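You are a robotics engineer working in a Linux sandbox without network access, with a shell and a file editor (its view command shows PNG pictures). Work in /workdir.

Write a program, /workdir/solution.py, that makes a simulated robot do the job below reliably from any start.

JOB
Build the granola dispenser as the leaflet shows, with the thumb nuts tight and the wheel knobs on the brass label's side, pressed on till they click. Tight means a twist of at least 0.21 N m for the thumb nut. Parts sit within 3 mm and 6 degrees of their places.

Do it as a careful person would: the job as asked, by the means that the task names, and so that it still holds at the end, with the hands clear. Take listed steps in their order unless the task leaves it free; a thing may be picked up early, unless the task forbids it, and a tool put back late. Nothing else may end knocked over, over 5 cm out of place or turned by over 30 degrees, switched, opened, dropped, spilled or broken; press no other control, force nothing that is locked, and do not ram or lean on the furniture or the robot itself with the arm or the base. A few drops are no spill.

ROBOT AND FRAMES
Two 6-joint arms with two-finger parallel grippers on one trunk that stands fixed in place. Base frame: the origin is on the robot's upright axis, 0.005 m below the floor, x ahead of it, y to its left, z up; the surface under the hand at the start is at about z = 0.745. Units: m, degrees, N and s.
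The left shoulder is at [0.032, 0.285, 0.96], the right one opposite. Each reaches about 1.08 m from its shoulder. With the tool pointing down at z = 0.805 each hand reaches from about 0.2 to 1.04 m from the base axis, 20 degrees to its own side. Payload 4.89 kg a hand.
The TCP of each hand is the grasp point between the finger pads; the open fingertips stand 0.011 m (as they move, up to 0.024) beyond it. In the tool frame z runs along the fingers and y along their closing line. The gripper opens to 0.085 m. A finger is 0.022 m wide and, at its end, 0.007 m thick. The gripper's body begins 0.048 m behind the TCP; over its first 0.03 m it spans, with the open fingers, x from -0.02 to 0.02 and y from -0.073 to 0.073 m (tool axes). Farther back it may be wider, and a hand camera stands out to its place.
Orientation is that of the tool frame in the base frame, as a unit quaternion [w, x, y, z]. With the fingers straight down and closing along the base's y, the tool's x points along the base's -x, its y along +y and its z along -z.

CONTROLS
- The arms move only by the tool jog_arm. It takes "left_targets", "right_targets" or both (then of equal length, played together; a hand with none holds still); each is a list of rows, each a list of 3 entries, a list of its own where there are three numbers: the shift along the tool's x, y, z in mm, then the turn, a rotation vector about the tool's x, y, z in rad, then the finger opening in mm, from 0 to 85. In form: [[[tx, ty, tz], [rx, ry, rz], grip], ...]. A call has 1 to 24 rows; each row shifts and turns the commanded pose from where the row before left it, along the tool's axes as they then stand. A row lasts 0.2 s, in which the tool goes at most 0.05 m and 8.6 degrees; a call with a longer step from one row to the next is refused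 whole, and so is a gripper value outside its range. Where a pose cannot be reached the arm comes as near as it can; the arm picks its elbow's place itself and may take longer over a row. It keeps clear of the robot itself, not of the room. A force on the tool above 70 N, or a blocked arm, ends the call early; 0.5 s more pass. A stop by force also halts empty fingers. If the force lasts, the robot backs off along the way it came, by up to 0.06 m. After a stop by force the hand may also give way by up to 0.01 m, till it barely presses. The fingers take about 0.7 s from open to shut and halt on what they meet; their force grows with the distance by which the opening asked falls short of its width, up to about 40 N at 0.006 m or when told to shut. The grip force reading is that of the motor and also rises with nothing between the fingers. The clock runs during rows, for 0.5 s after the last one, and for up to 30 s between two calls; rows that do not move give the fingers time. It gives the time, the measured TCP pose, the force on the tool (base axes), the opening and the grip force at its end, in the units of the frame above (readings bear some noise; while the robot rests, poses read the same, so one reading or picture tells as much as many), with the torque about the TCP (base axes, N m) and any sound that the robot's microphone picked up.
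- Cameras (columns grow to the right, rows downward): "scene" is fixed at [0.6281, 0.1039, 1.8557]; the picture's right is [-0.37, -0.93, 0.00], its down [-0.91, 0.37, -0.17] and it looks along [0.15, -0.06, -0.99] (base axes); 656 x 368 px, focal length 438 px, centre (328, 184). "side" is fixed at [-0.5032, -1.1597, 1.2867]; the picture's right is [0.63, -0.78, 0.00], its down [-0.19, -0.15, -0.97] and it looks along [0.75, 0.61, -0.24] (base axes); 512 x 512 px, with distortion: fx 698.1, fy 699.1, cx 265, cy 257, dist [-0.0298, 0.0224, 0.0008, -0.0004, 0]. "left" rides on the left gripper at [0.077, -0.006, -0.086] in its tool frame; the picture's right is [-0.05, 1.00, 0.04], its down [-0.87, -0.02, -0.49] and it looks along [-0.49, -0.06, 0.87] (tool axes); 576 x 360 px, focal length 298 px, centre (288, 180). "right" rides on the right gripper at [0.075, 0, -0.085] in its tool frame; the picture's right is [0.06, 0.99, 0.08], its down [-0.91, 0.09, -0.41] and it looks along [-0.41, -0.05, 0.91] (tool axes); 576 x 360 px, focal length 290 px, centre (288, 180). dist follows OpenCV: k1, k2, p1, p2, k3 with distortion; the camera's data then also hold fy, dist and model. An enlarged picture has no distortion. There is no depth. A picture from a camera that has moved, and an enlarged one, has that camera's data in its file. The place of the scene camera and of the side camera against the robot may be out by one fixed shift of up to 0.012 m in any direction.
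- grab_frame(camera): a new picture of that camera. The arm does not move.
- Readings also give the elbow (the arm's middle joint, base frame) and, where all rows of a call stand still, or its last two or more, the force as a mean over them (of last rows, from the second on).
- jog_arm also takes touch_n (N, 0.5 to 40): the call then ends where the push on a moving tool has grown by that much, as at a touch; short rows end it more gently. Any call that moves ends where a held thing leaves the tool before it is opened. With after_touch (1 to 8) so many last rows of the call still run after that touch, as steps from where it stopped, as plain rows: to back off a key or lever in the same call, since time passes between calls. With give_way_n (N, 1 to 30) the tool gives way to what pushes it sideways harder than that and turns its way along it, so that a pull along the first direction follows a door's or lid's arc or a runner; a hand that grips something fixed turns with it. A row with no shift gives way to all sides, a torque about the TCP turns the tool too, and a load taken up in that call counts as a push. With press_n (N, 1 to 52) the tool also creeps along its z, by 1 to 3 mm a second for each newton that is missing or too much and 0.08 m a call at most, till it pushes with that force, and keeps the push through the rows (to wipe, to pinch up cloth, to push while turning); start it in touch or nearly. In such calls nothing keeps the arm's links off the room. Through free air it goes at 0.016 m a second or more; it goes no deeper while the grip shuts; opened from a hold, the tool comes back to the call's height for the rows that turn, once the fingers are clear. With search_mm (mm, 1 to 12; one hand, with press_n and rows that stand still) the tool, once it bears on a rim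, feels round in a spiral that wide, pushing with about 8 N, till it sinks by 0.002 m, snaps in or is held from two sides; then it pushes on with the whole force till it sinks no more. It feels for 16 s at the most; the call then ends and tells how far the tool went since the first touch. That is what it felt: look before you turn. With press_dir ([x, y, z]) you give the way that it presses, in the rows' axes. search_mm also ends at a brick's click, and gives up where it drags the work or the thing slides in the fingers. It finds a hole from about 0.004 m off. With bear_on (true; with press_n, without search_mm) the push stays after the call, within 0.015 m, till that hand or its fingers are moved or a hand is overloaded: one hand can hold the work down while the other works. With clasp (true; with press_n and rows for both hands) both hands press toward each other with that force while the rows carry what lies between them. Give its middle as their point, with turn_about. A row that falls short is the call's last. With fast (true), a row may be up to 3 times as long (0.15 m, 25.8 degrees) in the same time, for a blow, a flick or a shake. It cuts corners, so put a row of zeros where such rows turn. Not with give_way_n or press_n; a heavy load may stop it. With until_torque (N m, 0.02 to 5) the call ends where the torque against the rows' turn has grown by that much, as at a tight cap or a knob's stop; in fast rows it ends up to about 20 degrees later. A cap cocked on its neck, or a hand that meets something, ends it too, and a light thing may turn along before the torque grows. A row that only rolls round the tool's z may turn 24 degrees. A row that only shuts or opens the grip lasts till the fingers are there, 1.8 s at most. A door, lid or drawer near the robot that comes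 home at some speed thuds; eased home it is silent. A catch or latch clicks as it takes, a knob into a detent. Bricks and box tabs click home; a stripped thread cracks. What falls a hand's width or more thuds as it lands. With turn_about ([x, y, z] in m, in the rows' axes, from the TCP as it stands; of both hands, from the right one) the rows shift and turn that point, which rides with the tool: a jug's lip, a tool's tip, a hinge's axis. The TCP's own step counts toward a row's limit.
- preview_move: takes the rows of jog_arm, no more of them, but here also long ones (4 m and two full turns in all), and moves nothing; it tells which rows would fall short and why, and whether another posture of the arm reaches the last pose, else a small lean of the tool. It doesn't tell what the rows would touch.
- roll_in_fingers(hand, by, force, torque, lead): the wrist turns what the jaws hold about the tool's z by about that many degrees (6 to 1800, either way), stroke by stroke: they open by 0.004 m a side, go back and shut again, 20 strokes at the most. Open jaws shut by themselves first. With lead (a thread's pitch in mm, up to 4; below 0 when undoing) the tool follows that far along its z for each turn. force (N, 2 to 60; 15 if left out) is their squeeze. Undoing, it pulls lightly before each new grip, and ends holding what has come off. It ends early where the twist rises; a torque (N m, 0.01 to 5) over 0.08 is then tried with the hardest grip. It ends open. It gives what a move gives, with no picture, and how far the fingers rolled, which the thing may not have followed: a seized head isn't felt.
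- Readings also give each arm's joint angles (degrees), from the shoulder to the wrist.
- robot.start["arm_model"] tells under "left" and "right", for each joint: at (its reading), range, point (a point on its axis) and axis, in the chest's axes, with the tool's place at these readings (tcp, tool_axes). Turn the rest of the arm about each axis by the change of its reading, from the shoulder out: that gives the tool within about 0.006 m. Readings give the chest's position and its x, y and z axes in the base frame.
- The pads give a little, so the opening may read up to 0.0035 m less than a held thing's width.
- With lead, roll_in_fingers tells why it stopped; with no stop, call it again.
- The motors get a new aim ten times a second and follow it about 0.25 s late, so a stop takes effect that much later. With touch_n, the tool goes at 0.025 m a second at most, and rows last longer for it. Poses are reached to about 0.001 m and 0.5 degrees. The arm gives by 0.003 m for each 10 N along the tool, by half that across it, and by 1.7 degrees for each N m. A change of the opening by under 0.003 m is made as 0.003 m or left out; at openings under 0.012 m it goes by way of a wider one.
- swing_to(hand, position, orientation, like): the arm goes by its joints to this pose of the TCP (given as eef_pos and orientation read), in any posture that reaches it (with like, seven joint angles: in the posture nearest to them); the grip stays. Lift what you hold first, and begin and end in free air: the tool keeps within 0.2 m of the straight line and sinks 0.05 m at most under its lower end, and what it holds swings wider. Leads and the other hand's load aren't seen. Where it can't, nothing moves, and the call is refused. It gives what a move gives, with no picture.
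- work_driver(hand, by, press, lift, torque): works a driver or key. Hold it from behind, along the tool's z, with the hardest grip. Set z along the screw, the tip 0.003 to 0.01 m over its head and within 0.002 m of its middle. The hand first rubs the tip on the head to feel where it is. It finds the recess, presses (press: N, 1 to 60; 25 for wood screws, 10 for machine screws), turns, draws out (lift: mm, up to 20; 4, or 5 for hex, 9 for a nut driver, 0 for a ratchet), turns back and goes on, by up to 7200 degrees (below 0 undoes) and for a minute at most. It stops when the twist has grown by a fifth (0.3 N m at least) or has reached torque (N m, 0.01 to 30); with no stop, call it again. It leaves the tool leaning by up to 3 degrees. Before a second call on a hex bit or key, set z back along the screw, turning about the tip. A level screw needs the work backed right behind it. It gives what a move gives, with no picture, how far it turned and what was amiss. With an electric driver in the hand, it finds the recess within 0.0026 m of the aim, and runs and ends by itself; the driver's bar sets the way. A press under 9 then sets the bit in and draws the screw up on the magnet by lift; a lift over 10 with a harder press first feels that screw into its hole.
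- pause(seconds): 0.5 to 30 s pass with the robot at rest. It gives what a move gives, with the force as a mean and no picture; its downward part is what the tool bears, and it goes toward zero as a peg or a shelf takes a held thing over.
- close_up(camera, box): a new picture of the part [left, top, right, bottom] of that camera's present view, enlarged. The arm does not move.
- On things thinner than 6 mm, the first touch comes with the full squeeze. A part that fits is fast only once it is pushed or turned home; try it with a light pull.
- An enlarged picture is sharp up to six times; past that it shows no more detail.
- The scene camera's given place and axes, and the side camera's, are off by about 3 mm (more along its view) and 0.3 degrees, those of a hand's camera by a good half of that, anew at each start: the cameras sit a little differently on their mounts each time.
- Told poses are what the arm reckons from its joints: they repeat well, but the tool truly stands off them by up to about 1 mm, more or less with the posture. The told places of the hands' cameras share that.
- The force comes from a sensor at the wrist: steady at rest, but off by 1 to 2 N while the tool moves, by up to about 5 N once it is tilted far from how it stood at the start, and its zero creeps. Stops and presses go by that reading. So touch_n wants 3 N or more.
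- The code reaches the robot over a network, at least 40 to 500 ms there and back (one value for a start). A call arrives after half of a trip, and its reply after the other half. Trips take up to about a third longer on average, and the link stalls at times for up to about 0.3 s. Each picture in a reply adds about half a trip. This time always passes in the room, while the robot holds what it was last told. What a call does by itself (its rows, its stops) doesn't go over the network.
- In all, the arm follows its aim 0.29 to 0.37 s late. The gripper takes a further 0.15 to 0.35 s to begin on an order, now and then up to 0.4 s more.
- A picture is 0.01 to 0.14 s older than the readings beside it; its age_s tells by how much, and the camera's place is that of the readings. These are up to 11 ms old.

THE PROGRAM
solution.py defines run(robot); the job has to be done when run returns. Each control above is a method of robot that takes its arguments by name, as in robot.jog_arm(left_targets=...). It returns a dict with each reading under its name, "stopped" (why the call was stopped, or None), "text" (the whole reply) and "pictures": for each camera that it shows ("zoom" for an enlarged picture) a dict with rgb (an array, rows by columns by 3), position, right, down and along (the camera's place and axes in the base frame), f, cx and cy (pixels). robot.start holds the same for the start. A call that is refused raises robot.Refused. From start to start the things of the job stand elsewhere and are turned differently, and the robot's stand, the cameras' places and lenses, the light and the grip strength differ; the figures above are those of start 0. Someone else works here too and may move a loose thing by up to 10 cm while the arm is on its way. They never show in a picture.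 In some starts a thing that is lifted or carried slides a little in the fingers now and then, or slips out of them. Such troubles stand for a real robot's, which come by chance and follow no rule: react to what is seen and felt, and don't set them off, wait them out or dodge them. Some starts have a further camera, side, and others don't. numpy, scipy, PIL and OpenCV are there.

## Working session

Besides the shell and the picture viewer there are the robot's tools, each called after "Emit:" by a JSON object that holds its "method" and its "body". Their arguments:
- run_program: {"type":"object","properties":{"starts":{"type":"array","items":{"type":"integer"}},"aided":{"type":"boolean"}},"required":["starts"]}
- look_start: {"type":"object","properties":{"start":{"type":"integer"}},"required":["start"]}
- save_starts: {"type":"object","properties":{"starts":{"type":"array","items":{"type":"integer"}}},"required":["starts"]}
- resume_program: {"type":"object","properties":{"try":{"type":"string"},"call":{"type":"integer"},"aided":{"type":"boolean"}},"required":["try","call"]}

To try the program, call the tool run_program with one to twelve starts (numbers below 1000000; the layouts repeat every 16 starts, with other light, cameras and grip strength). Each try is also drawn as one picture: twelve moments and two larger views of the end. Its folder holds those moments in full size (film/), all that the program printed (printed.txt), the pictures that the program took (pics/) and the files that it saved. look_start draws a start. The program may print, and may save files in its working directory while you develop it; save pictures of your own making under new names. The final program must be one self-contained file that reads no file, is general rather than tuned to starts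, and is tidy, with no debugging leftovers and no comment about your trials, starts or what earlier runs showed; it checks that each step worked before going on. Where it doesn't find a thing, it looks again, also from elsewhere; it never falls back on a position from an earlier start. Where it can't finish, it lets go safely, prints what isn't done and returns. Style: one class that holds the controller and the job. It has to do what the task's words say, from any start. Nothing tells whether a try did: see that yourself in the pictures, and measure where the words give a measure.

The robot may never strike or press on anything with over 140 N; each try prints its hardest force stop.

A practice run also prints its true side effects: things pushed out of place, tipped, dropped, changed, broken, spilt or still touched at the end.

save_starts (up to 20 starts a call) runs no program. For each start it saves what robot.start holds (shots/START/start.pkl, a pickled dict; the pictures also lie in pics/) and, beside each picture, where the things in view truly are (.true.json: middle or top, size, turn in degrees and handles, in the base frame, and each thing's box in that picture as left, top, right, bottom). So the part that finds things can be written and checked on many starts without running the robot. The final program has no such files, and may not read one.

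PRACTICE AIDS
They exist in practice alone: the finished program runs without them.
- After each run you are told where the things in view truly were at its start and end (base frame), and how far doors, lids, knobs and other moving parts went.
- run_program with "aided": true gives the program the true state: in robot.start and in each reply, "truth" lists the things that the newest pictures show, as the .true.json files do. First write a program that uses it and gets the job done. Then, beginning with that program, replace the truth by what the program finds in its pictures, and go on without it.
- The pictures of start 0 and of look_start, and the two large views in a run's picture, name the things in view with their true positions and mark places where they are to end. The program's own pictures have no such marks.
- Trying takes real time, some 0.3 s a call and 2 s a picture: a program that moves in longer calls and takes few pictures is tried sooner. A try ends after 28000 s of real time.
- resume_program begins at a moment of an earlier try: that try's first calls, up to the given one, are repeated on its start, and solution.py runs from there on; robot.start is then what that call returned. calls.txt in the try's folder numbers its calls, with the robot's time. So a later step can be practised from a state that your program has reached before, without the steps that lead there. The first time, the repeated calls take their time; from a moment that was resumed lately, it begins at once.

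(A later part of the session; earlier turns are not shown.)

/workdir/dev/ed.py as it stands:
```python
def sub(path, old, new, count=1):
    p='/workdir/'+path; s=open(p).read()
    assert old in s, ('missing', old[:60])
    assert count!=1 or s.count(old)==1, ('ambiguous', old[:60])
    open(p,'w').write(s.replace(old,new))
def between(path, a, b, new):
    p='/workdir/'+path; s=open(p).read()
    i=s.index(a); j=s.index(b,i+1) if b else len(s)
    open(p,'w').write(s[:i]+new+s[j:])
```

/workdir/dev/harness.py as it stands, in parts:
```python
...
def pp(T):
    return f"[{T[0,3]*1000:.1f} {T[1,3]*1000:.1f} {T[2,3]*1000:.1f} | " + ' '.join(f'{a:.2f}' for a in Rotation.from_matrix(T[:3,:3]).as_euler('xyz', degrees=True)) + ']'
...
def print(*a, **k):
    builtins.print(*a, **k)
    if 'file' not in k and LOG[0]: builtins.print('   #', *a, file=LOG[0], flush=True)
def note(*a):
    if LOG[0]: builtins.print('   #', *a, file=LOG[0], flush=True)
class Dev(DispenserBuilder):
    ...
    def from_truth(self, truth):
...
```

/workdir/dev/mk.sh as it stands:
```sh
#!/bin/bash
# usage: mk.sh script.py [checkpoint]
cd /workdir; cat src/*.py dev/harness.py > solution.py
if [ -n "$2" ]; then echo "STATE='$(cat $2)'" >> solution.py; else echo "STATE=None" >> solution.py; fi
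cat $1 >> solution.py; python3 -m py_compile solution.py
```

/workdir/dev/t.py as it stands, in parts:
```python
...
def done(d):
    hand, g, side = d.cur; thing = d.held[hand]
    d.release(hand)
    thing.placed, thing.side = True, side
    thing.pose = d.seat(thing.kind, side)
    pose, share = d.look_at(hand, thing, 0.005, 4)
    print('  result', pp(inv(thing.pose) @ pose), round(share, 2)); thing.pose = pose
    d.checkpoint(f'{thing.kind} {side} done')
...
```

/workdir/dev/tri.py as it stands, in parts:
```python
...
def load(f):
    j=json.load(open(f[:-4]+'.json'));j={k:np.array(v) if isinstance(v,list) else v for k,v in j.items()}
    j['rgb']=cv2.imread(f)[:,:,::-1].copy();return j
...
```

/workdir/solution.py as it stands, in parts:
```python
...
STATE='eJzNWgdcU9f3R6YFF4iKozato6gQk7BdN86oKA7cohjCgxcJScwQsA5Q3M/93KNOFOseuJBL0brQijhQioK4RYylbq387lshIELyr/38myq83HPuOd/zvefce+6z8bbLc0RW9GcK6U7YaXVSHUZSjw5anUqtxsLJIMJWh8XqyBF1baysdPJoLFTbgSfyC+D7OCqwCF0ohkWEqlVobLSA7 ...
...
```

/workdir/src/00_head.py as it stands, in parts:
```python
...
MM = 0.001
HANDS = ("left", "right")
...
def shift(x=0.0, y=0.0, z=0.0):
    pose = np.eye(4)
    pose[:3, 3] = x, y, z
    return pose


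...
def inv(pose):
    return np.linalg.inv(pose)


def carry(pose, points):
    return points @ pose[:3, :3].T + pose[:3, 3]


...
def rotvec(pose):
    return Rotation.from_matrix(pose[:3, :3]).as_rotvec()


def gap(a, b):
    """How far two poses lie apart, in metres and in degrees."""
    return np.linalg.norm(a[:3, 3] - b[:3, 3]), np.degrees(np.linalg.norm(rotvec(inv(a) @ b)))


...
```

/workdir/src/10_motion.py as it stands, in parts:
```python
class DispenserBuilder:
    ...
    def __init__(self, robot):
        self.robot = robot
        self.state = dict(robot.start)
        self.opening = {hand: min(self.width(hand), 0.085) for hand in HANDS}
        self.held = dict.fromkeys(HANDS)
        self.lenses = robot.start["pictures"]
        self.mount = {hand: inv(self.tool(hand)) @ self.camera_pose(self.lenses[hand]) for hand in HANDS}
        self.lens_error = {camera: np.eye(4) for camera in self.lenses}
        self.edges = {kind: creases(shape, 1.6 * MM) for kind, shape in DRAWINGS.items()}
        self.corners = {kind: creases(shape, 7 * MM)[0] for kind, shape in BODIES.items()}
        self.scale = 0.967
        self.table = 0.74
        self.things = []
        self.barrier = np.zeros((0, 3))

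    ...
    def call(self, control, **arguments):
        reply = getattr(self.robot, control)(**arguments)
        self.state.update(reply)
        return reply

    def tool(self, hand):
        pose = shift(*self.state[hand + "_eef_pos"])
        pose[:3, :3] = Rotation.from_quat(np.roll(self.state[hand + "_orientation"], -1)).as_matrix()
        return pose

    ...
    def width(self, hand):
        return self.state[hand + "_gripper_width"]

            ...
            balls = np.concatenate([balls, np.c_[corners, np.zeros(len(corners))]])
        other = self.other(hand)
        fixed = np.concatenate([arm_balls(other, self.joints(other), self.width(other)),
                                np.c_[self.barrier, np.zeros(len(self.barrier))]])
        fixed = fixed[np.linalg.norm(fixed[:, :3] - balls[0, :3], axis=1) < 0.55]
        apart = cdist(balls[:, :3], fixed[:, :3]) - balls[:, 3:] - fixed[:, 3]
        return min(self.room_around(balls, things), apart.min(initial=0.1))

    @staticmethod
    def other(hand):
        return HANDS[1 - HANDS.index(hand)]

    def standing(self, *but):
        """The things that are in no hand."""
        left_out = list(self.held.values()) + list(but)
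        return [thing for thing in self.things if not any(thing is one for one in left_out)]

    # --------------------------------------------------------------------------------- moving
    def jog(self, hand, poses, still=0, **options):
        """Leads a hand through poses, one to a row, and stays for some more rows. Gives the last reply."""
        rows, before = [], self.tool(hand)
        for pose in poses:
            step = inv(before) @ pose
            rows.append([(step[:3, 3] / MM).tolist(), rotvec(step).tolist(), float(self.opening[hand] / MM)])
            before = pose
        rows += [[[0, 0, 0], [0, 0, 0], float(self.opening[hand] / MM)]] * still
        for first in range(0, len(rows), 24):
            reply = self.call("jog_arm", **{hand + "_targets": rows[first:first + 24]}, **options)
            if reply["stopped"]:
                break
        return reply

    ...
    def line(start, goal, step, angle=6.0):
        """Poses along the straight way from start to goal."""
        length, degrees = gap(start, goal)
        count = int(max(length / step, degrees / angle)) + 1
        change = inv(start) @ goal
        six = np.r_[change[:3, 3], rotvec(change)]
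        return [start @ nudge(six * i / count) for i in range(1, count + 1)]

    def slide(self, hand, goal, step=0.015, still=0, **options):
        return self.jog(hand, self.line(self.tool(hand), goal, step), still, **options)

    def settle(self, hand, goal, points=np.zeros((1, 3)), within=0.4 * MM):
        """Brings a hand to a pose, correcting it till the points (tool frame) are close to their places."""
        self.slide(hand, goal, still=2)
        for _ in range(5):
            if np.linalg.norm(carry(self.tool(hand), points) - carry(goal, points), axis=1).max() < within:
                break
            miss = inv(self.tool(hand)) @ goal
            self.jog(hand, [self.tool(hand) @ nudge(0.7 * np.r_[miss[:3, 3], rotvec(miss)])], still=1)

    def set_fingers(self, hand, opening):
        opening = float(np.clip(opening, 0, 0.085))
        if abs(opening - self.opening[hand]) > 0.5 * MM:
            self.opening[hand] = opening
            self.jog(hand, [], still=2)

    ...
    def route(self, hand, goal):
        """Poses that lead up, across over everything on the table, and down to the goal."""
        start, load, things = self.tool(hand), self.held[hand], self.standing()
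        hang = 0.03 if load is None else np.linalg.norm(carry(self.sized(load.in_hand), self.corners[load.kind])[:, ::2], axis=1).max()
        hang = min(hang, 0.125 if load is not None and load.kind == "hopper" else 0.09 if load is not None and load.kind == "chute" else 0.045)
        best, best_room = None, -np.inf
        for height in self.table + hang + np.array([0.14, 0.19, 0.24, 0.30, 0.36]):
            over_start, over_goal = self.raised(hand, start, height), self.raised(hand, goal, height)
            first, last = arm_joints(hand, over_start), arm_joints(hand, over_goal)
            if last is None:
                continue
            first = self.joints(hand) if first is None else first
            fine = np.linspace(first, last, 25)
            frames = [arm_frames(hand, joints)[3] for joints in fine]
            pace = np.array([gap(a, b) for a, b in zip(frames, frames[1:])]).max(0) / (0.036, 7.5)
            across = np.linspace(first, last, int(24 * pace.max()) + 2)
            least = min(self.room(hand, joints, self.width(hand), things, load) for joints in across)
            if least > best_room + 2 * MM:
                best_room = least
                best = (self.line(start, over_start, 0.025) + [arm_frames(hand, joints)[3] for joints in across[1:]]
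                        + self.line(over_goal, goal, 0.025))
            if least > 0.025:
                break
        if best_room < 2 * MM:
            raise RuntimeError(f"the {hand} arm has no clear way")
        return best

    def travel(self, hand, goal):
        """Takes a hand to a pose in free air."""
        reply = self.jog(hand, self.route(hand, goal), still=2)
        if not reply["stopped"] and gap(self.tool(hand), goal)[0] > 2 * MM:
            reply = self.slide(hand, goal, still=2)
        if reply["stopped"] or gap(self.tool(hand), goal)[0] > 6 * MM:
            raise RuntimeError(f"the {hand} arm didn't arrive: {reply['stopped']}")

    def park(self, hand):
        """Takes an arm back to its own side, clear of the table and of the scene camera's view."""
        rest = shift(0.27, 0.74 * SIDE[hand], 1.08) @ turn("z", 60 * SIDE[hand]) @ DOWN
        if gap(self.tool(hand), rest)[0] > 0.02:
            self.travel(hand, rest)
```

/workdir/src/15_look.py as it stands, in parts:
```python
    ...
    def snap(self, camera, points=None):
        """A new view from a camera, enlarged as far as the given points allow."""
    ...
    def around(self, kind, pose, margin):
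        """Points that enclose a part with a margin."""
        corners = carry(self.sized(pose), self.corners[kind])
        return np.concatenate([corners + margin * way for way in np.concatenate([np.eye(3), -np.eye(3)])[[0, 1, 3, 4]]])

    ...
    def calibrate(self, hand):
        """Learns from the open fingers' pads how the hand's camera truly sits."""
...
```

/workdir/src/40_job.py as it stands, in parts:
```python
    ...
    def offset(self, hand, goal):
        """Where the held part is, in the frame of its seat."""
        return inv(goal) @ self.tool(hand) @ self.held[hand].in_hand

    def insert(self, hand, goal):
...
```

Emit:
{"method": "resume_program", "body": {"try": "012_start11", "call": 124, "aided": true}}

```text
start 11: the program ran to its end; ended at 290 s after 5 calls; force stops 0; side effects: gd base on the floor; picture: runs/013_start11/film.png
truly, at the start (base frame, m): granola dispenser base middle [0.818, 0.09, 0.783], turned -92.0 degrees; bridge plate middle [0.649, 0.192, 0.736], turned 109.0 degrees; crumb dish middle [0.663, 0.527, 0.739], turned 79.0 degrees; granola chute middle [0.958, 0.205, 0.768], turned -53.0 degrees; portion wheel middle [0.69, 0.435, 0.749], turned -61.0 degrees; granola hopper middle [0.805, 0.576, 0.789], turned 53.0 degrees; hopper lid middle [0.805, -0.27, 0.744], turned -165.0 degrees; crumb dish middle [0.803, -0.13, 0.739], turned -133.0 degrees; granola chute middle [1.024, 0.025, 0.768], turned 176.0 degrees; portion wheel middle [0.853, 0.377, 0.749], turned 33.0 degrees; granola hopper middle [0.976, -0.274, 0.789], turned -142.0 degrees; hopper lid middle [0.971, 0.12, 0.744], turned -154.0 degrees; thumb nut middle [0.738, 0.275, 0.738], turned -145.0 degrees; wheel knob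 middle [0.569, 0.445, 0.742], turned 137.0 degrees; thumb nut middle [0.861, -0.32, 0.738], turned 89.0 degrees; wheel knob middle [0.696, -0.269, 0.742], turned -81.0 degrees
truly, at the end (base frame, m): granola dispenser base middle [0.437, 0.007, 0.024], turned -91.0 degrees; bridge plate middle [0.648, 0.193, 0.736], turned 110.0 degrees; crumb dish middle [0.734, 0.218, 0.746], turned -141.0 degrees; granola chute middle [0.958, 0.205, 0.768], turned -53.0 degrees; portion wheel middle [0.69, 0.435, 0.749], turned -61.0 degrees; granola hopper middle [0.805, 0.576, 0.789], turned 53.0 degrees; hopper lid middle [0.805, -0.27, 0.744], turned -165.0 degrees; crumb dish middle [0.803, -0.13, 0.739], turned -133.0 degrees; granola chute middle [1.024, 0.025, 0.768], turned 176.0 degrees; portion wheel middle [0.853, 0.377, 0.749], turned 33.0 degrees; granola hopper middle [0.976, -0.274, 0.789], turned -142.0 degrees; hopper lid middle [0.971, 0.12, 0.744], turned -154.0 degrees; thumb nut middle [0.738, 0.276, 0.738], turned -145.0 degrees; wheel knob middle [0.569, 0.445, 0.742], turned 137.0 degrees; thumb nut middle [0.861, -0.32, 0.738], turned 89.0 degrees; wheel knob middle [0.696, -0.269, 0.742], turned -81.0 degrees
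mouth [-0.3 0.1 17.6 | 0.31 0.31 -0.17]
touch [-163.4 -230.0 75.6 | 8.93 10.67 -113.52]
press [-160.9 -228.7 64.6 | 8.93 10.67 -113.52]
[-160.9 -228.6 64.6 | 8.93 10.67 -113.52] the jaws are shut, and hold nothing 288.9
[{'name': 'thumb nut', 'centre': [0.738, 0.276, 0.738], 'size': [0.03, 0.03, 0.015], 'yaw': -145.0, 'tilt': 0, 'foot_top_z': [0.731, 0.745]}, {'name': 'thumb nut', 'centre': [0.861, -0.32, 0.738], 'size': [0.03, 0.03, 0.015], 'yaw': 89.0, 'tilt': 0, 'foot_top_z': [0.731, 0.745]}]
time_s: 288.9
left_eef_pos: [0.6463, -0.0141, 0.9143]
left_orientation: [0.017, 0.842, 0.527, 0.12]
left_ft_force: [-0.3, 0.0, -0.8]
left_mean force: [-0.35, -0.11, -0.79]
left_moment: [0.02, -0.08, 0.0]
left_gripper_width: 0.0
left_grasp_force: 36.0
left_joint angles: [29.7, 34.5, 0.0, 82.1, 124.9, 101.2, -87.1]
left_elbow: [0.266, 0.2949, 1.3099]
right_eef_pos: [0.2702, -0.7399, 1.0804]
right_orientation: [0.002, 0.5, 0.866, 0.0]
right_ft_force: [-0.3, 0.0, -0.5]
right_mean force: [-0.21, -0.09, -0.31]
right_moment: [0.02, -0.05, 0.03]
right_gripper_width: 0.0853
right_grasp_force: 0.1
right_joint angles: [-77.3, -18.1, 0.0, 114.2, 96.3, 89.9, -17.2]
right_elbow: [0.038, -0.29, 1.364]
chest position: [0.0, -0.0001, 0.9601]
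chest axes: [[1.0, 0.0, 0.0], [0.0, 1.0, 0.0], [0.0, 0.0, 1.0]]
fingers rolled: 0.0
strokes: 0
stopped: the jaws are shut, and hold nothing
```

View /workdir/runs/013_start11/film.png

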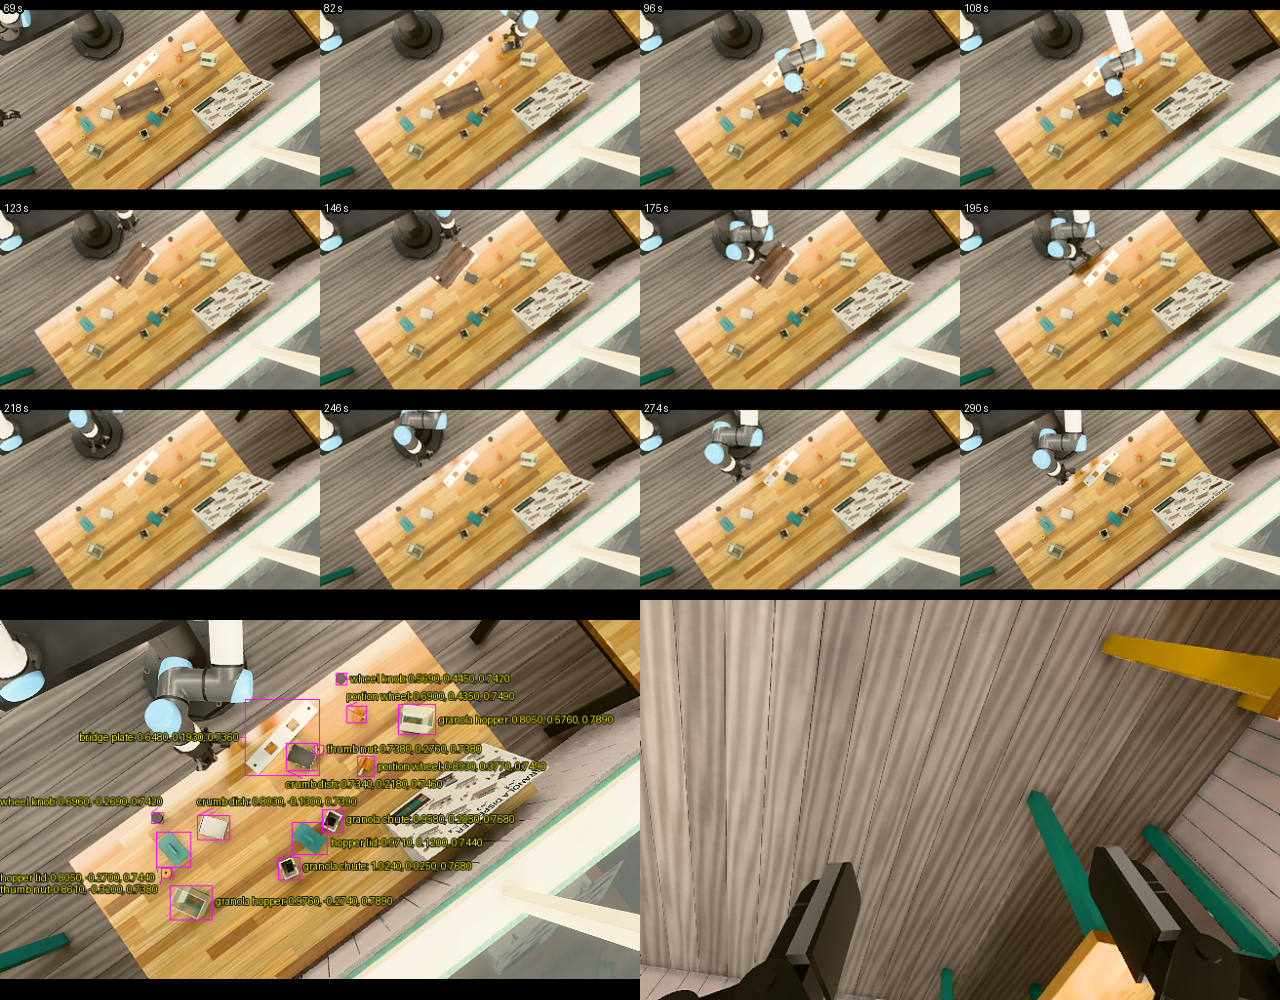

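```bash
cd /workdir; paste runs/012_start11/calls.txt runs/013_start11/calls.txt | sed -n '26,70p'
```

```text
26 63.0 s close_up	26 63.0 s close_up
27 69.4 s jog_arm	27 69.4 s jog_arm
28 75.1 s jog_arm	28 75.1 s jog_arm
29 81.6 s jog_arm	29 81.6 s jog_arm
30 82.0 s close_up	30 82.0 s close_up
31 83.9 s jog_arm	31 83.9 s jog_arm
32 86.5 s jog_arm	32 86.5 s jog_arm
33 87.9 s jog_arm	33 87.9 s jog_arm
34 90.5 s jog_arm	34 90.5 s jog_arm
35 92.2 s jog_arm	35 96.2 s jog_arm
36 94.3 s jog_arm	36 97.9 s jog_arm
37 96.8 s jog_arm	37 100.4 s jog_arm
38 97.1 s close_up	38 100.7 s close_up
39 99.1 s jog_arm	39 102.7 s jog_arm
40 101.8 s jog_arm	40 105.4 s jog_arm
41 103.3 s jog_arm	41 106.9 s jog_arm
42 104.6 s jog_arm	42 108.2 s jog_arm
43 105.9 s jog_arm	43 109.5 s jog_arm
44 108.4 s jog_arm	44 111.8 s jog_arm
45 114.2 s jog_arm	45 116.5 s jog_arm
46 117.9 s jog_arm	46 118.8 s jog_arm
47 119.4 s jog_arm	47 120.3 s jog_arm
48 119.7 s grab_frame	48 120.6 s grab_frame
49 120.5 s close_up	49 121.4 s close_up
50 122.6 s jog_arm	50 123.5 s jog_arm
51 124.3 s jog_arm	51 125.2 s jog_arm
52 125.6 s jog_arm	52 126.5 s jog_arm
53 126.9 s jog_arm	53 127.8 s jog_arm
54 128.2 s jog_arm	54 129.1 s jog_arm
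55 129.5 s jog_arm	55 130.4 s jog_arm
56 130.8 s jog_arm	56 131.7 s jog_arm
57 132.5 s jog_arm	57 133.4 s jog_arm
58 148.2 s jog_arm	58 146.3 s jog_arm
59 150.3 s jog_arm	59 148.4 s jog_arm
60 152.8 s jog_arm	60 150.5 s jog_arm
61 155.5 s jog_arm	61 153.2 s jog_arm
62 155.8 s close_up	62 153.5 s close_up
63 160.5 s jog_arm	63 155.7 s jog_arm
64 160.8 s close_up	64 156.0 s close_up
65 162.9 s jog_arm	65 158.1 s jog_arm
66 165.4 s jog_arm	66 161.5 s jog_arm
67 166.9 s jog_arm	67 163.0 s jog_arm
68 169.4 s jog_arm	68 165.1 s jog_arm
69 175.3 s jog_arm	69 167.3 s jog_arm
70 181.0 s jog_arm	70 173.0 s jog_arm
```

```bash
cd /workdir; cat dev/reach.py | head -30; python3 - <<'E'
import sys; sys.path.insert(0,'dev')
import json,glob,numpy as np
for s in range(16):
    T={}
    for k in (s,s+16,s+32):
        for f in glob.glob(f'shots/{k}/pics/*scene*.true.json'):
            j=json.load(open(f)); j=j if isinstance(j,list) else j.get('things',j)
            if len(j)>len(T): T=j
    b=[t for t in T if 'base' in t['name']][0]
    print(s,len(T),b['centre'][:2],'yaw',b['yaw'],'label heading',(b['yaw']-90+180)%360-180)
E
```

```text
import json,glob,pickle,numpy as np
def things(s):
    T={}
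    for f in glob.glob(f'shots/{s}/pics/*.true.json'):
        for t in json.load(open(f))['things']:
            T[(t['name'],tuple(t['centre']))]=t
    return list(T.values())
if __name__=='__main__':
  for s in range(16):
    T=things(s);out=[]
    for t in T:
        c=np.array(t['centre'][:2])
        dl=np.linalg.norm(c-[0.06,0.42]);dr=np.linalg.norm(c-[0.06,-0.42])
        if 'base' in t['name']:
            a=np.radians(t['yaw']);u=np.array([np.cos(a),np.sin(a)])*0.12
            print(s,'base',c,t['yaw'],'posts',[(round(np.linalg.norm(c+k*u-[0.06,0.42]).item(),2),round(np.linalg.norm(c+k*u-[0.06,-0.42]).item(),2)) for k in(1,-1)],end=' ')
        elif min(dl,dr)>0.88: out.append((t['name'],round(min(dl,dr).item(),2)))
        if t['tilt'] not in(0,) and 'portion' not in t['name']: out.append(('TILT',t['name']))
    print(out)
0 16 [0.87, -0.111] yaw 166.0 label heading 76.0
1 16 [0.883, -0.054] yaw -105.0 label heading 165.0
2 16 [0.904, 0.167] yaw 76.0 label heading -14.0
3 16 [0.941, -0.336] yaw 0.0 label heading -90.0
4 16 [0.849, -0.152] yaw -91.0 label heading 179.0
5 16 [0.84, 0.025] yaw -64.0 label heading -154.0
6 16 [0.924, 0.031] yaw 176.0 label heading 86.0
7 16 [0.817, 0.15] yaw -79.0 label heading -169.0
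8 16 [0.834, 0.053] yaw -72.0 label heading -162.0
9 16 [0.956, 0.328] yaw -168.0 label heading 102.0
10 16 [0.825, 0.025] yaw -100.0 label heading 170.0
11 16 [0.818, 0.09] yaw -92.0 label heading 178.0
12 16 [0.816, -0.201] yaw -8.0 label heading -98.0
13 16 [0.907, 0.144] yaw 17.0 label heading -73.0
14 16 [0.908, 0.148] yaw 168.0 label heading 78.0
15 16 [0.817, -0.075] yaw -94.0 label heading 176.0
```

```bash
cd /workdir; python3 - <<'E'
import sys; sys.path.insert(0,'dev')
from ed import *
sub('src/10_motion.py',"""        self.held = dict.fromkeys(HANDS)
""","""        self.held = dict.fromkeys(HANDS)
        self.aim = {hand: self.tool(hand) for hand in HANDS}
""")
between('src/10_motion.py','        rows, before = [], self.tool(hand)','    @staticmethod\n    def line','''        chain = [self.aim[hand]] + list(poses)
        chain += chain[-1:] * still
        steps = [inv(a) @ b for a, b in zip(chain, chain[1:])]
        rows = [[(step[:3, 3] / MM).round(4).tolist(), rotvec(step).round(7).tolist(), float(self.opening[hand] / MM)]
                for step in steps]
        for first in range(0, len(rows), 24):
            reply = self.call("jog_arm", **{hand + "_targets": rows[first:first + 24]}, **options)
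            if reply["stopped"]:
                break
        self.aim[hand] = self.tool(hand) if reply["stopped"] or "press_n" in options else chain[-1]
        if reply["stopped"] and "on the row's line" in reply["text"]:
            self.aim[hand] = min(self.line(chain[0], chain[-1], 0.1 * MM), key=lambda pose: gap(pose, self.tool(hand))[0])
        return reply

''')
sub('src/10_motion.py',"self.line(self.tool(hand), goal, step)","self.line(self.aim[hand], goal, step)")
between('src/10_motion.py','        for _ in range(5):\n            if np.linalg.norm(carry(self.tool','    def set_fingers','''        for _ in range(2):
            if np.linalg.norm(carry(self.tool(hand), points) - carry(goal, points), axis=1).max() < within:
                break
            miss = inv(self.tool(hand)) @ goal
            note('miss', pp(miss))
            self.jog(hand, [], still=2)

''')
sub('src/10_motion.py',"start, load, things = self.tool(hand),","start, load, things = self.aim[hand],")
sub('src/10_motion.py',"""        if not reply["stopped"] and gap(self.tool(hand), goal)[0] > 2 * MM:
            reply = self.slide(hand, goal, still=2)
""","""        note('travel miss', pp(inv(goal) @ self.tool(hand)))
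""")
E
cat >> dev/j1.py <<'E'
def quick(robot):
    d = Dev(robot, STATE)
    if STATE: return d
    for h in HANDS: d.calibrate(h); d.park(h)
    r = d.call('grab_frame', camera='scene'); d.from_truth(r['truth'])
    for t in d.things: t.side = 0
    return d
def nut(d, side):
    step(d,'nut',side,False)
    hand,g,side = d.cur; thing = d.held[hand]
    print('mouth', pp(d.offset(hand,g)))
    d.slide(hand, g @ shift(z=-0.003) @ inv(thing.in_hand), 0.0025, touch_n=4)
    print('touch', pp(d.offset(hand,g)))
    d.jog(hand, [], still=5, press_n=5)
    print('press', pp(d.offset(hand,g)))
    for k in range(6):
        r = d.call('roll_in_fingers', hand=hand, by=1080, lead=1.5, torque=0.3)
        print(pp(d.offset(hand,g)), r['stopped'], r['time_s'], r['fingers rolled'])
        d.snap(hand, d.around('nut', g, 0.03))
        if r['stopped']: break
    d.aim[hand]=d.tool(hand); d.opening[hand]=d.width(hand)
    done(d)
E
cat > dev/r.py <<'E'
def run(robot):
    d = quick(robot)
    step(d,'bridge',0); nut(d,-1); step(d,'chute',1); step(d,'wheel',1); step(d,'hopper',1); step(d,'lid',1)
E
cat dev/j1.py dev/r.py > dev/t.py; dev/mk.sh dev/t.py
```

```text
(no output)
```

Emit:
{"method": "run_program", "body": {"starts": [4,15], "aided": true}}

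```text
start 4: the program crashed; ended at 80 s after 27 calls; force stops 0; side effects: none; picture: runs/014_start4/film.png
truly, at the start (base frame, m): granola dispenser base middle [0.849, -0.152, 0.787], turned -91.0 degrees; bridge plate middle [0.701, -0.1, 0.741], turned -98.0 degrees; crumb dish middle [0.75, 0.097, 0.744], turned -6.0 degrees; granola chute middle [0.999, 0.194, 0.773], turned -7.0 degrees; portion wheel middle [0.77, 0.21, 0.754], turned -98.0 degrees; granola hopper middle [1.033, -0.188, 0.793], turned -5.0 degrees; hopper lid middle [0.868, 0.098, 0.749], turned -29.0 degrees; crumb dish middle [0.689, -0.353, 0.744], turned -54.0 degrees; granola chute middle [0.926, -0.536, 0.773], turned -177.0 degrees; portion wheel middle [0.803, -0.468, 0.754], turned -73.0 degrees; granola hopper middle [0.945, -0.36, 0.793], turned 145.0 degrees; hopper lid middle [0.785, -0.369, 0.749], turned -105.0 degrees; thumb nut middle [0.686, 0.168, 0.743], turned -135.0 degrees; wheel knob middle [0.616, -0.395, 0.747], turned -108.0 degrees; thumb nut middle [0.89, 0.265, 0.743], turned 155.0 degrees; wheel knob middle [0.754, -0.521, 0.747], turned -159.0 degrees
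truly, at the end (base frame, m): granola dispenser base middle [0.847, -0.151, 0.787], turned -92.0 degrees; bridge plate middle [0.848, -0.152, 0.822], turned -91.0 degrees; crumb dish middle [0.75, 0.097, 0.744], turned -6.0 degrees; granola chute middle [0.999, 0.194, 0.773], turned -7.0 degrees; portion wheel middle [0.77, 0.21, 0.754], turned -98.0 degrees; granola hopper middle [1.033, -0.188, 0.793], turned -5.0 degrees; hopper lid middle [0.868, 0.098, 0.749], turned -29.0 degrees; crumb dish middle [0.689, -0.353, 0.744], turned -54.0 degrees; granola chute middle [0.926, -0.536, 0.773], turned -177.0 degrees; portion wheel middle [0.803, -0.468, 0.754], turned -73.0 degrees; granola hopper middle [0.945, -0.36, 0.793], turned 145.0 degrees; hopper lid middle [0.785, -0.369, 0.749], turned -105.0 degrees; thumb nut middle [0.686, 0.168, 0.743], turned -135.0 degrees; wheel knob middle [0.616, -0.395, 0.747], turned -108.0 degrees; thumb nut middle [0.89, 0.265, 0.743], turned 155.0 degrees; wheel knob middle [0.754, -0.521, 0.747], turned -159.0 degrees
bridge 0 right tilt 0 w 0.056 cost 1.11 plan s 0.2
  result [0.3 -0.7 0.8 | 0.00 0.01 -0.32] 0.93
nut -1 right tilt 0 w 0.029 cost 4.35 plan s 0.3
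  !! the right arm didn't arrive: None
Traceback (most recent call last):
  File "solution.py", line 1031, in run
    step(d,'bridge',0); nut(d,-1); step(d,'chute',1); step(d,'wheel',1); step(d,'hopper',1); step(d,'lid',1)
                        ~~~^^^^^^
  File "solution.py", line 1015, in nut
    step(d,'nut',side,False)
    ~~~~^^^^^^^^^^^^^^^^^^^^
  File "solution.py", line 977, in step
    d.pick(thing, plan)
    ~~~~~~^^^^^^^^^^^^^
  File "solution.py", line 831, in pick
    self.travel(hand, thing.pose @ hold.pose @ shift(z=-0.09))
    ~~~~~~~~~~~^^^^^^^^^^^^^^^^^^^^^^^^^^^^^^^^^^^^^^^^^^^^^^^
  File "solution.py", line 483, in travel
    raise RuntimeError(f"the {hand} arm didn't arrive: {reply['stopped']}")
RuntimeError: the right arm didn't arrive: None

start 15: the program ran to its end; ended at 323 s after 139 calls; force stops 0; side effects: gd hopper0 on the floor; picture: runs/014_start15/film.png
truly, at the start (base frame, m): granola dispenser base middle [0.817, -0.075, 0.792], turned -94.0 degrees; bridge plate middle [0.642, -0.092, 0.744], turned -96.0 degrees; crumb dish middle [0.725, 0.233, 0.747], turned 106.0 degrees; granola chute middle [0.784, 0.358, 0.777], turned -100.0 degrees; portion wheel middle [0.873, 0.268, 0.758], turned -131.0 degrees; granola hopper middle [0.953, 0.161, 0.798], turned -16.0 degrees; hopper lid middle [0.834, 0.161, 0.752], turned -117.0 degrees; crumb dish middle [0.713, -0.621, 0.747], turned -164.0 degrees; granola chute middle [1.038, -0.267, 0.777], turned -10.0 degrees; portion wheel middle [0.865, -0.459, 0.758], turned -71.0 degrees; granola hopper middle [0.966, -0.18, 0.798], turned 124.0 degrees; hopper lid middle [0.75, -0.304, 0.752], turned 27.0 degrees; thumb nut middle [0.746, 0.145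, 0.746], turned 62.0 degrees; wheel knob middle [0.9, 0.335, 0.751], turned -94.0 degrees; thumb nut middle [0.66, -0.426, 0.746], turned 164.0 degrees; wheel knob middle [0.659, -0.375, 0.751], turned 102.0 degrees
truly, at the end (base frame, m): granola dispenser base middle [0.817, -0.075, 0.792], turned -94.0 degrees; bridge plate middle [0.818, -0.074, 0.828], turned -94.0 degrees; crumb dish middle [0.725, 0.233, 0.747], turned 106.0 degrees; granola chute middle [0.814, -0.125, 0.849], turned -96.0 degrees; portion wheel middle [0.807, -0.124, 0.858], turned -96.0 degrees; granola hopper middle [0.388, -0.117, 0.028], turned 24.0 degrees; hopper lid middle [0.796, -0.135, 0.9], turned -95.0 degrees; crumb dish middle [0.713, -0.621, 0.747], turned -164.0 degrees; granola chute middle [1.038, -0.267, 0.777], turned -10.0 degrees; portion wheel middle [0.865, -0.459, 0.758], turned -71.0 degrees; granola hopper middle [0.966, -0.18, 0.798], turned 124.0 degrees; hopper lid middle [0.75, -0.304, 0.752], turned 27.0 degrees; thumb nut middle [0.84, 0.042, 0.843], turned -151.0 degrees; wheel knob middle [0.9, 0.335, 0.751], turned -94.0 degrees; thumb nut middle [0.66, -0.426, 0.746], turned 164.0 degrees; wheel knob middle [0.659, -0.375, 0.751], turned 102.0 degrees
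bridge 0 right tilt 0 w 0.058 cost 1.05 plan s 0.2
  result [-2.2 -0.1 1.0 | 0.00 0.00 0.07] 0.91
nut -1 left tilt 0 w 0.03 cost 2.03 plan s 0.3
mouth [0.4 3.9 18.4 | 0.05 0.06 0.23]
touch [0.5 4.1 13.2 | 0.05 0.06 0.23]
press [0.5 4.1 13.2 | 0.05 0.06 0.23]
[6.1 -2.2 21.2 | -1.00 -0.39 60.25] the grip shut on nothing 127.9 120.0
  result [1.7 -3.9 0.0 | 0.00 0.00 -0.00] 0.33
chute 1 left tilt -20 w 0.054 cost 1.41 plan s 0.2
  result [-0.4 -0.1 -0.3 | 0.01 -0.00 -1.80] 0.86
wheel 1 left tilt 10 w 0.069 cost 2.04 plan s 0.5
  result [-0.2 0.5 -0.4 | -0.00 0.00 0.77] 0.89
hopper 1 left tilt -38 w 0.058 cost 3.26 plan s 0.4
  result [0.0 3.9 0.1 | -0.00 0.00 -0.35] 0.51
lid 1 left tilt -30 w 0.04 cost 5.35 plan s 0.4
  result [-0.2 -4.6 -0.1 | 0.00 -0.00 0.20] 0.48
```

```bash
cd /workdir; cat > dev/lg.sh <<'E'
#!/bin/bash
# usage: lg.sh run from to
awk -v a=${2:-0} -v b=${3:-99999} '/^[0-9]/{n=$1} n>=a&&n<=b' /workdir/runs/$1*/log.txt | sed "s/'left_targets'/L/; s/'right_targets'/R/; s/ x \[.*//; s/jog_arm //; s/the force on the tool changed by as much as was asked/TOUCH/; s/; the commanded pose now lies on the row's line, as far along as the tool got/ (line)/; s/ (\(left\|right\) hand)//; s/{'camera': //; s/'//g" | cut -c1-${W:-260}
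E
chmod +x dev/lg.sh; dev/lg.sh 014_start4 7; grep -h "miss" runs/014_start15/log.txt | head -20
```

```text
7 {R: 24} 20.7 r [0.6848, -0.42, 0.994] F[-0.4, -0.3, 0.4] M[0.05, -0.06, 0.01] w0.0705 g0.2 
8 {R: 15} 24.6 r [0.7008, -0.1004, 0.8472] F[-0.8, 0.1, 0.7] M[-0.02, -0.11, 0.01] w0.0705 g0.1 
   # travel miss [0.4 0.1 0.5 | 0.17 0.15 0.11]
9 grab_frame right}  taken
   # fit bridge [9] share 0.91 [701.4 -100.1 735.7 | 0.00 0.01 82.30]
10 {R: 4} 27.2 r [0.701, -0.1003, 0.7968] F[-0.7, -0.2, 1.1] M[0.02, -0.1, 0.02] w0.0705 g0.1 
11 {R: 9, touch_n: 5} 29.9 r [0.7014, -0.1004, 0.7571] F[-0.9, 0.0, 1.0] M[0.01, -0.13, 0.02] w0.0705 g0.0 
12 {R: 3} 31.5 r [0.7013, -0.1004, 0.757] F[-0.4, 0.0, 1.0] M[0.01, -0.07, 0.0] w0.0705 g0.1 
13 {R: 2} 34.1 r [0.7013, -0.1005, 0.7571] F[-0.4, 0.1, 0.8] M[-0.03, -0.1, 0.03] w0.056 g45.3 
   # width 0.056 0.05602721088435374
14 {R: 17} 38.5 r [0.8504, -0.0925, 0.8912] F[-1.0, -0.2, -2.0] M[0.04, -0.15, 0.01] w0.056 g45.2 
   # travel miss [0.5 -0.4 -0.1 | -0.08 0.08 0.13]
15 close_up right, box: [80, 0, 573, 308]}  
   # fit base [15] share 0.97 [848.9 -151.2 736.3 | 0.00 0.00 -90.98]
   # dispenser moved [-0.8 -0.1 0.3 | 0.00 0.00 0.02]
16 grab_frame right}  taken
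   # fit bridge [16] share 0.91 [850.3 -92.0 869.7 | 0.46 0.04 88.98]
   # in hand change [-0.3 -0.1 -0.5 | -0.09 -0.05 -0.21]
17 {R: 4} 41.4 r [0.8484, -0.1524, 0.8905] F[-0.4, -0.5, -2.7] M[0.06, -0.06, -0.01] w0.056 g45.4 
18 {R: 4} 43.2 r [0.8484, -0.1524, 0.864] F[-0.4, 0.1, -2.4] M[-0.02, -0.05, 0.02] w0.056 g45.1 
   # miss [-0.9 -0.4 0.1 | 0.17 -0.03 0.06]
19 {R: 2} 44.5 r [0.8484, -0.1524, 0.864] F[-0.5, 0.1, -2.4] M[-0.02, -0.07, 0.01] w0.056 g45.5 
   # miss [-0.9 -0.4 0.1 | 0.17 -0.03 0.06]
20 {R: 2} 45.9 r [0.8484, -0.1524, 0.864] F[-0.5, 0.2, -2.2] M[-0.04, -0.07, 0.01] w0.056 g45.7 
   # checkpoint 20 bridge 0 at mouth
   # at mouth [-0.9 0.4 27.3 | 0.17 0.03 0.06]
21 {R: 13, touch_n: 4} 48.8 r [0.8489, -0.1525, 0.8459] F[-0.7, -0.2, -2.0] M[0.03, -0.11, 0.0] w0.056 g45.3 stopped in row 10: TOUCH (line)
   # after descent [-1.1 -0.1 9.2 | 0.17 0.36 -0.10]
22 {R: 3, press_n: 10, press_dir: [-0.01, -0.0, 1.0], search_mm: 3} 67.0 r [0.8485, -0.1522, 0.8366] F[-5.1, 2.5, 6.9] M[0.16, -0.03, -1.44] w0.0563 g46.5 the right tool went since the first touch: [-0.001, -0.0001, -0.0016]
   # after search [-0.6 0.3 -0.1 | 0.01 -0.13 0.79]
23 {R: 6, press_n: 8, press_dir: [-0.01, -0.0, 1.0]} 69.1 r [0.8485, -0.1522, 0.8366] F[-4.8, 2.8, 3.4] M[0.09, -0.17, -1.35] w0.0563 g45.5 
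   # after press [-0.7 0.3 -0.1 | -0.07 -0.05 0.79]
24 {R: 2} 71.3 r [0.8484, -0.1522, 0.8366] F[-0.8, 0.2, 1.0] M[-0.03, -0.11, 0.0] w0.0684 g0.1 
25 {R: 10} 74.2 r [0.8489, -0.1532, 0.9144] F[-0.6, 0.7, 0.1] M[-0.1, -0.08, 0.0] w0.0684 g0.1 
26 grab_frame right}  taken
   # fit bridge [26] share 0.93 [848.2 -151.5 816.3 | 0.00 0.01 -91.31]
   #   result [0.3 -0.7 0.8 | 0.00 0.01 -0.32] 0.93
   # checkpoint 26 bridge 0 done
   # nut -1 right tilt 0 w 0.029 cost 4.35 plan s 0.3
27 {R: 17} 80.2 r [0.6745, 0.1606, 0.8516] F[-0.5, 0.1, 1.6] M[-0.02, -0.07, 0.01] w0.0435 g0.1 
   # travel miss [13.7 -0.7 1.8 | 0.05 0.25 -2.16]
   #   !! the right arm didnt arrive: None
   # travel miss [-0.0 -0.1 -0.1 | 0.11 -0.20 -0.10]
   # travel miss [1.1 0.6 0.6 | -0.06 -0.10 -0.10]
   # travel miss [-0.3 0.2 -0.7 | 0.32 -0.02 0.16]
   # miss [0.4 -0.0 1.5 | -0.32 0.02 -0.17]
   # miss [0.4 -0.0 1.5 | -0.32 0.02 -0.17]
   # travel miss [-0.4 -0.1 -1.6 | 0.07 -0.41 -0.03]
   # miss [0.1 -0.3 1.6 | 0.22 0.09 0.30]
   # miss [0.1 -0.3 1.7 | 0.22 0.09 0.30]
   # travel miss [-0.4 0.9 2.8 | -0.21 -0.14 -0.25]
   # travel miss [-2.1 2.6 -0.3 | -0.35 -0.08 -0.37]
   # miss [2.1 -2.8 0.5 | 0.25 0.20 0.26]
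   # miss [2.1 -2.8 0.5 | 0.35 0.07 0.37]
   # travel miss [-0.6 3.8 -0.6 | -0.36 0.04 -0.28]
   # miss [0.5 -3.8 0.5 | 0.06 -0.06 0.23]
   # miss [0.5 -3.9 0.4 | 0.06 -0.06 0.23]
   # travel miss [-0.3 0.2 0.2 | -0.12 0.01 0.04]
   # travel miss [0.2 0.2 -0.4 | 0.04 -0.28 0.30]
   # miss [-0.1 -0.4 0.3 | -0.02 -0.26 -0.05]
   # miss [-0.0 -0.4 0.4 | -0.02 -0.26 -0.05]
   # travel miss [-0.3 0.9 3.9 | -0.13 0.01 -0.23]
```

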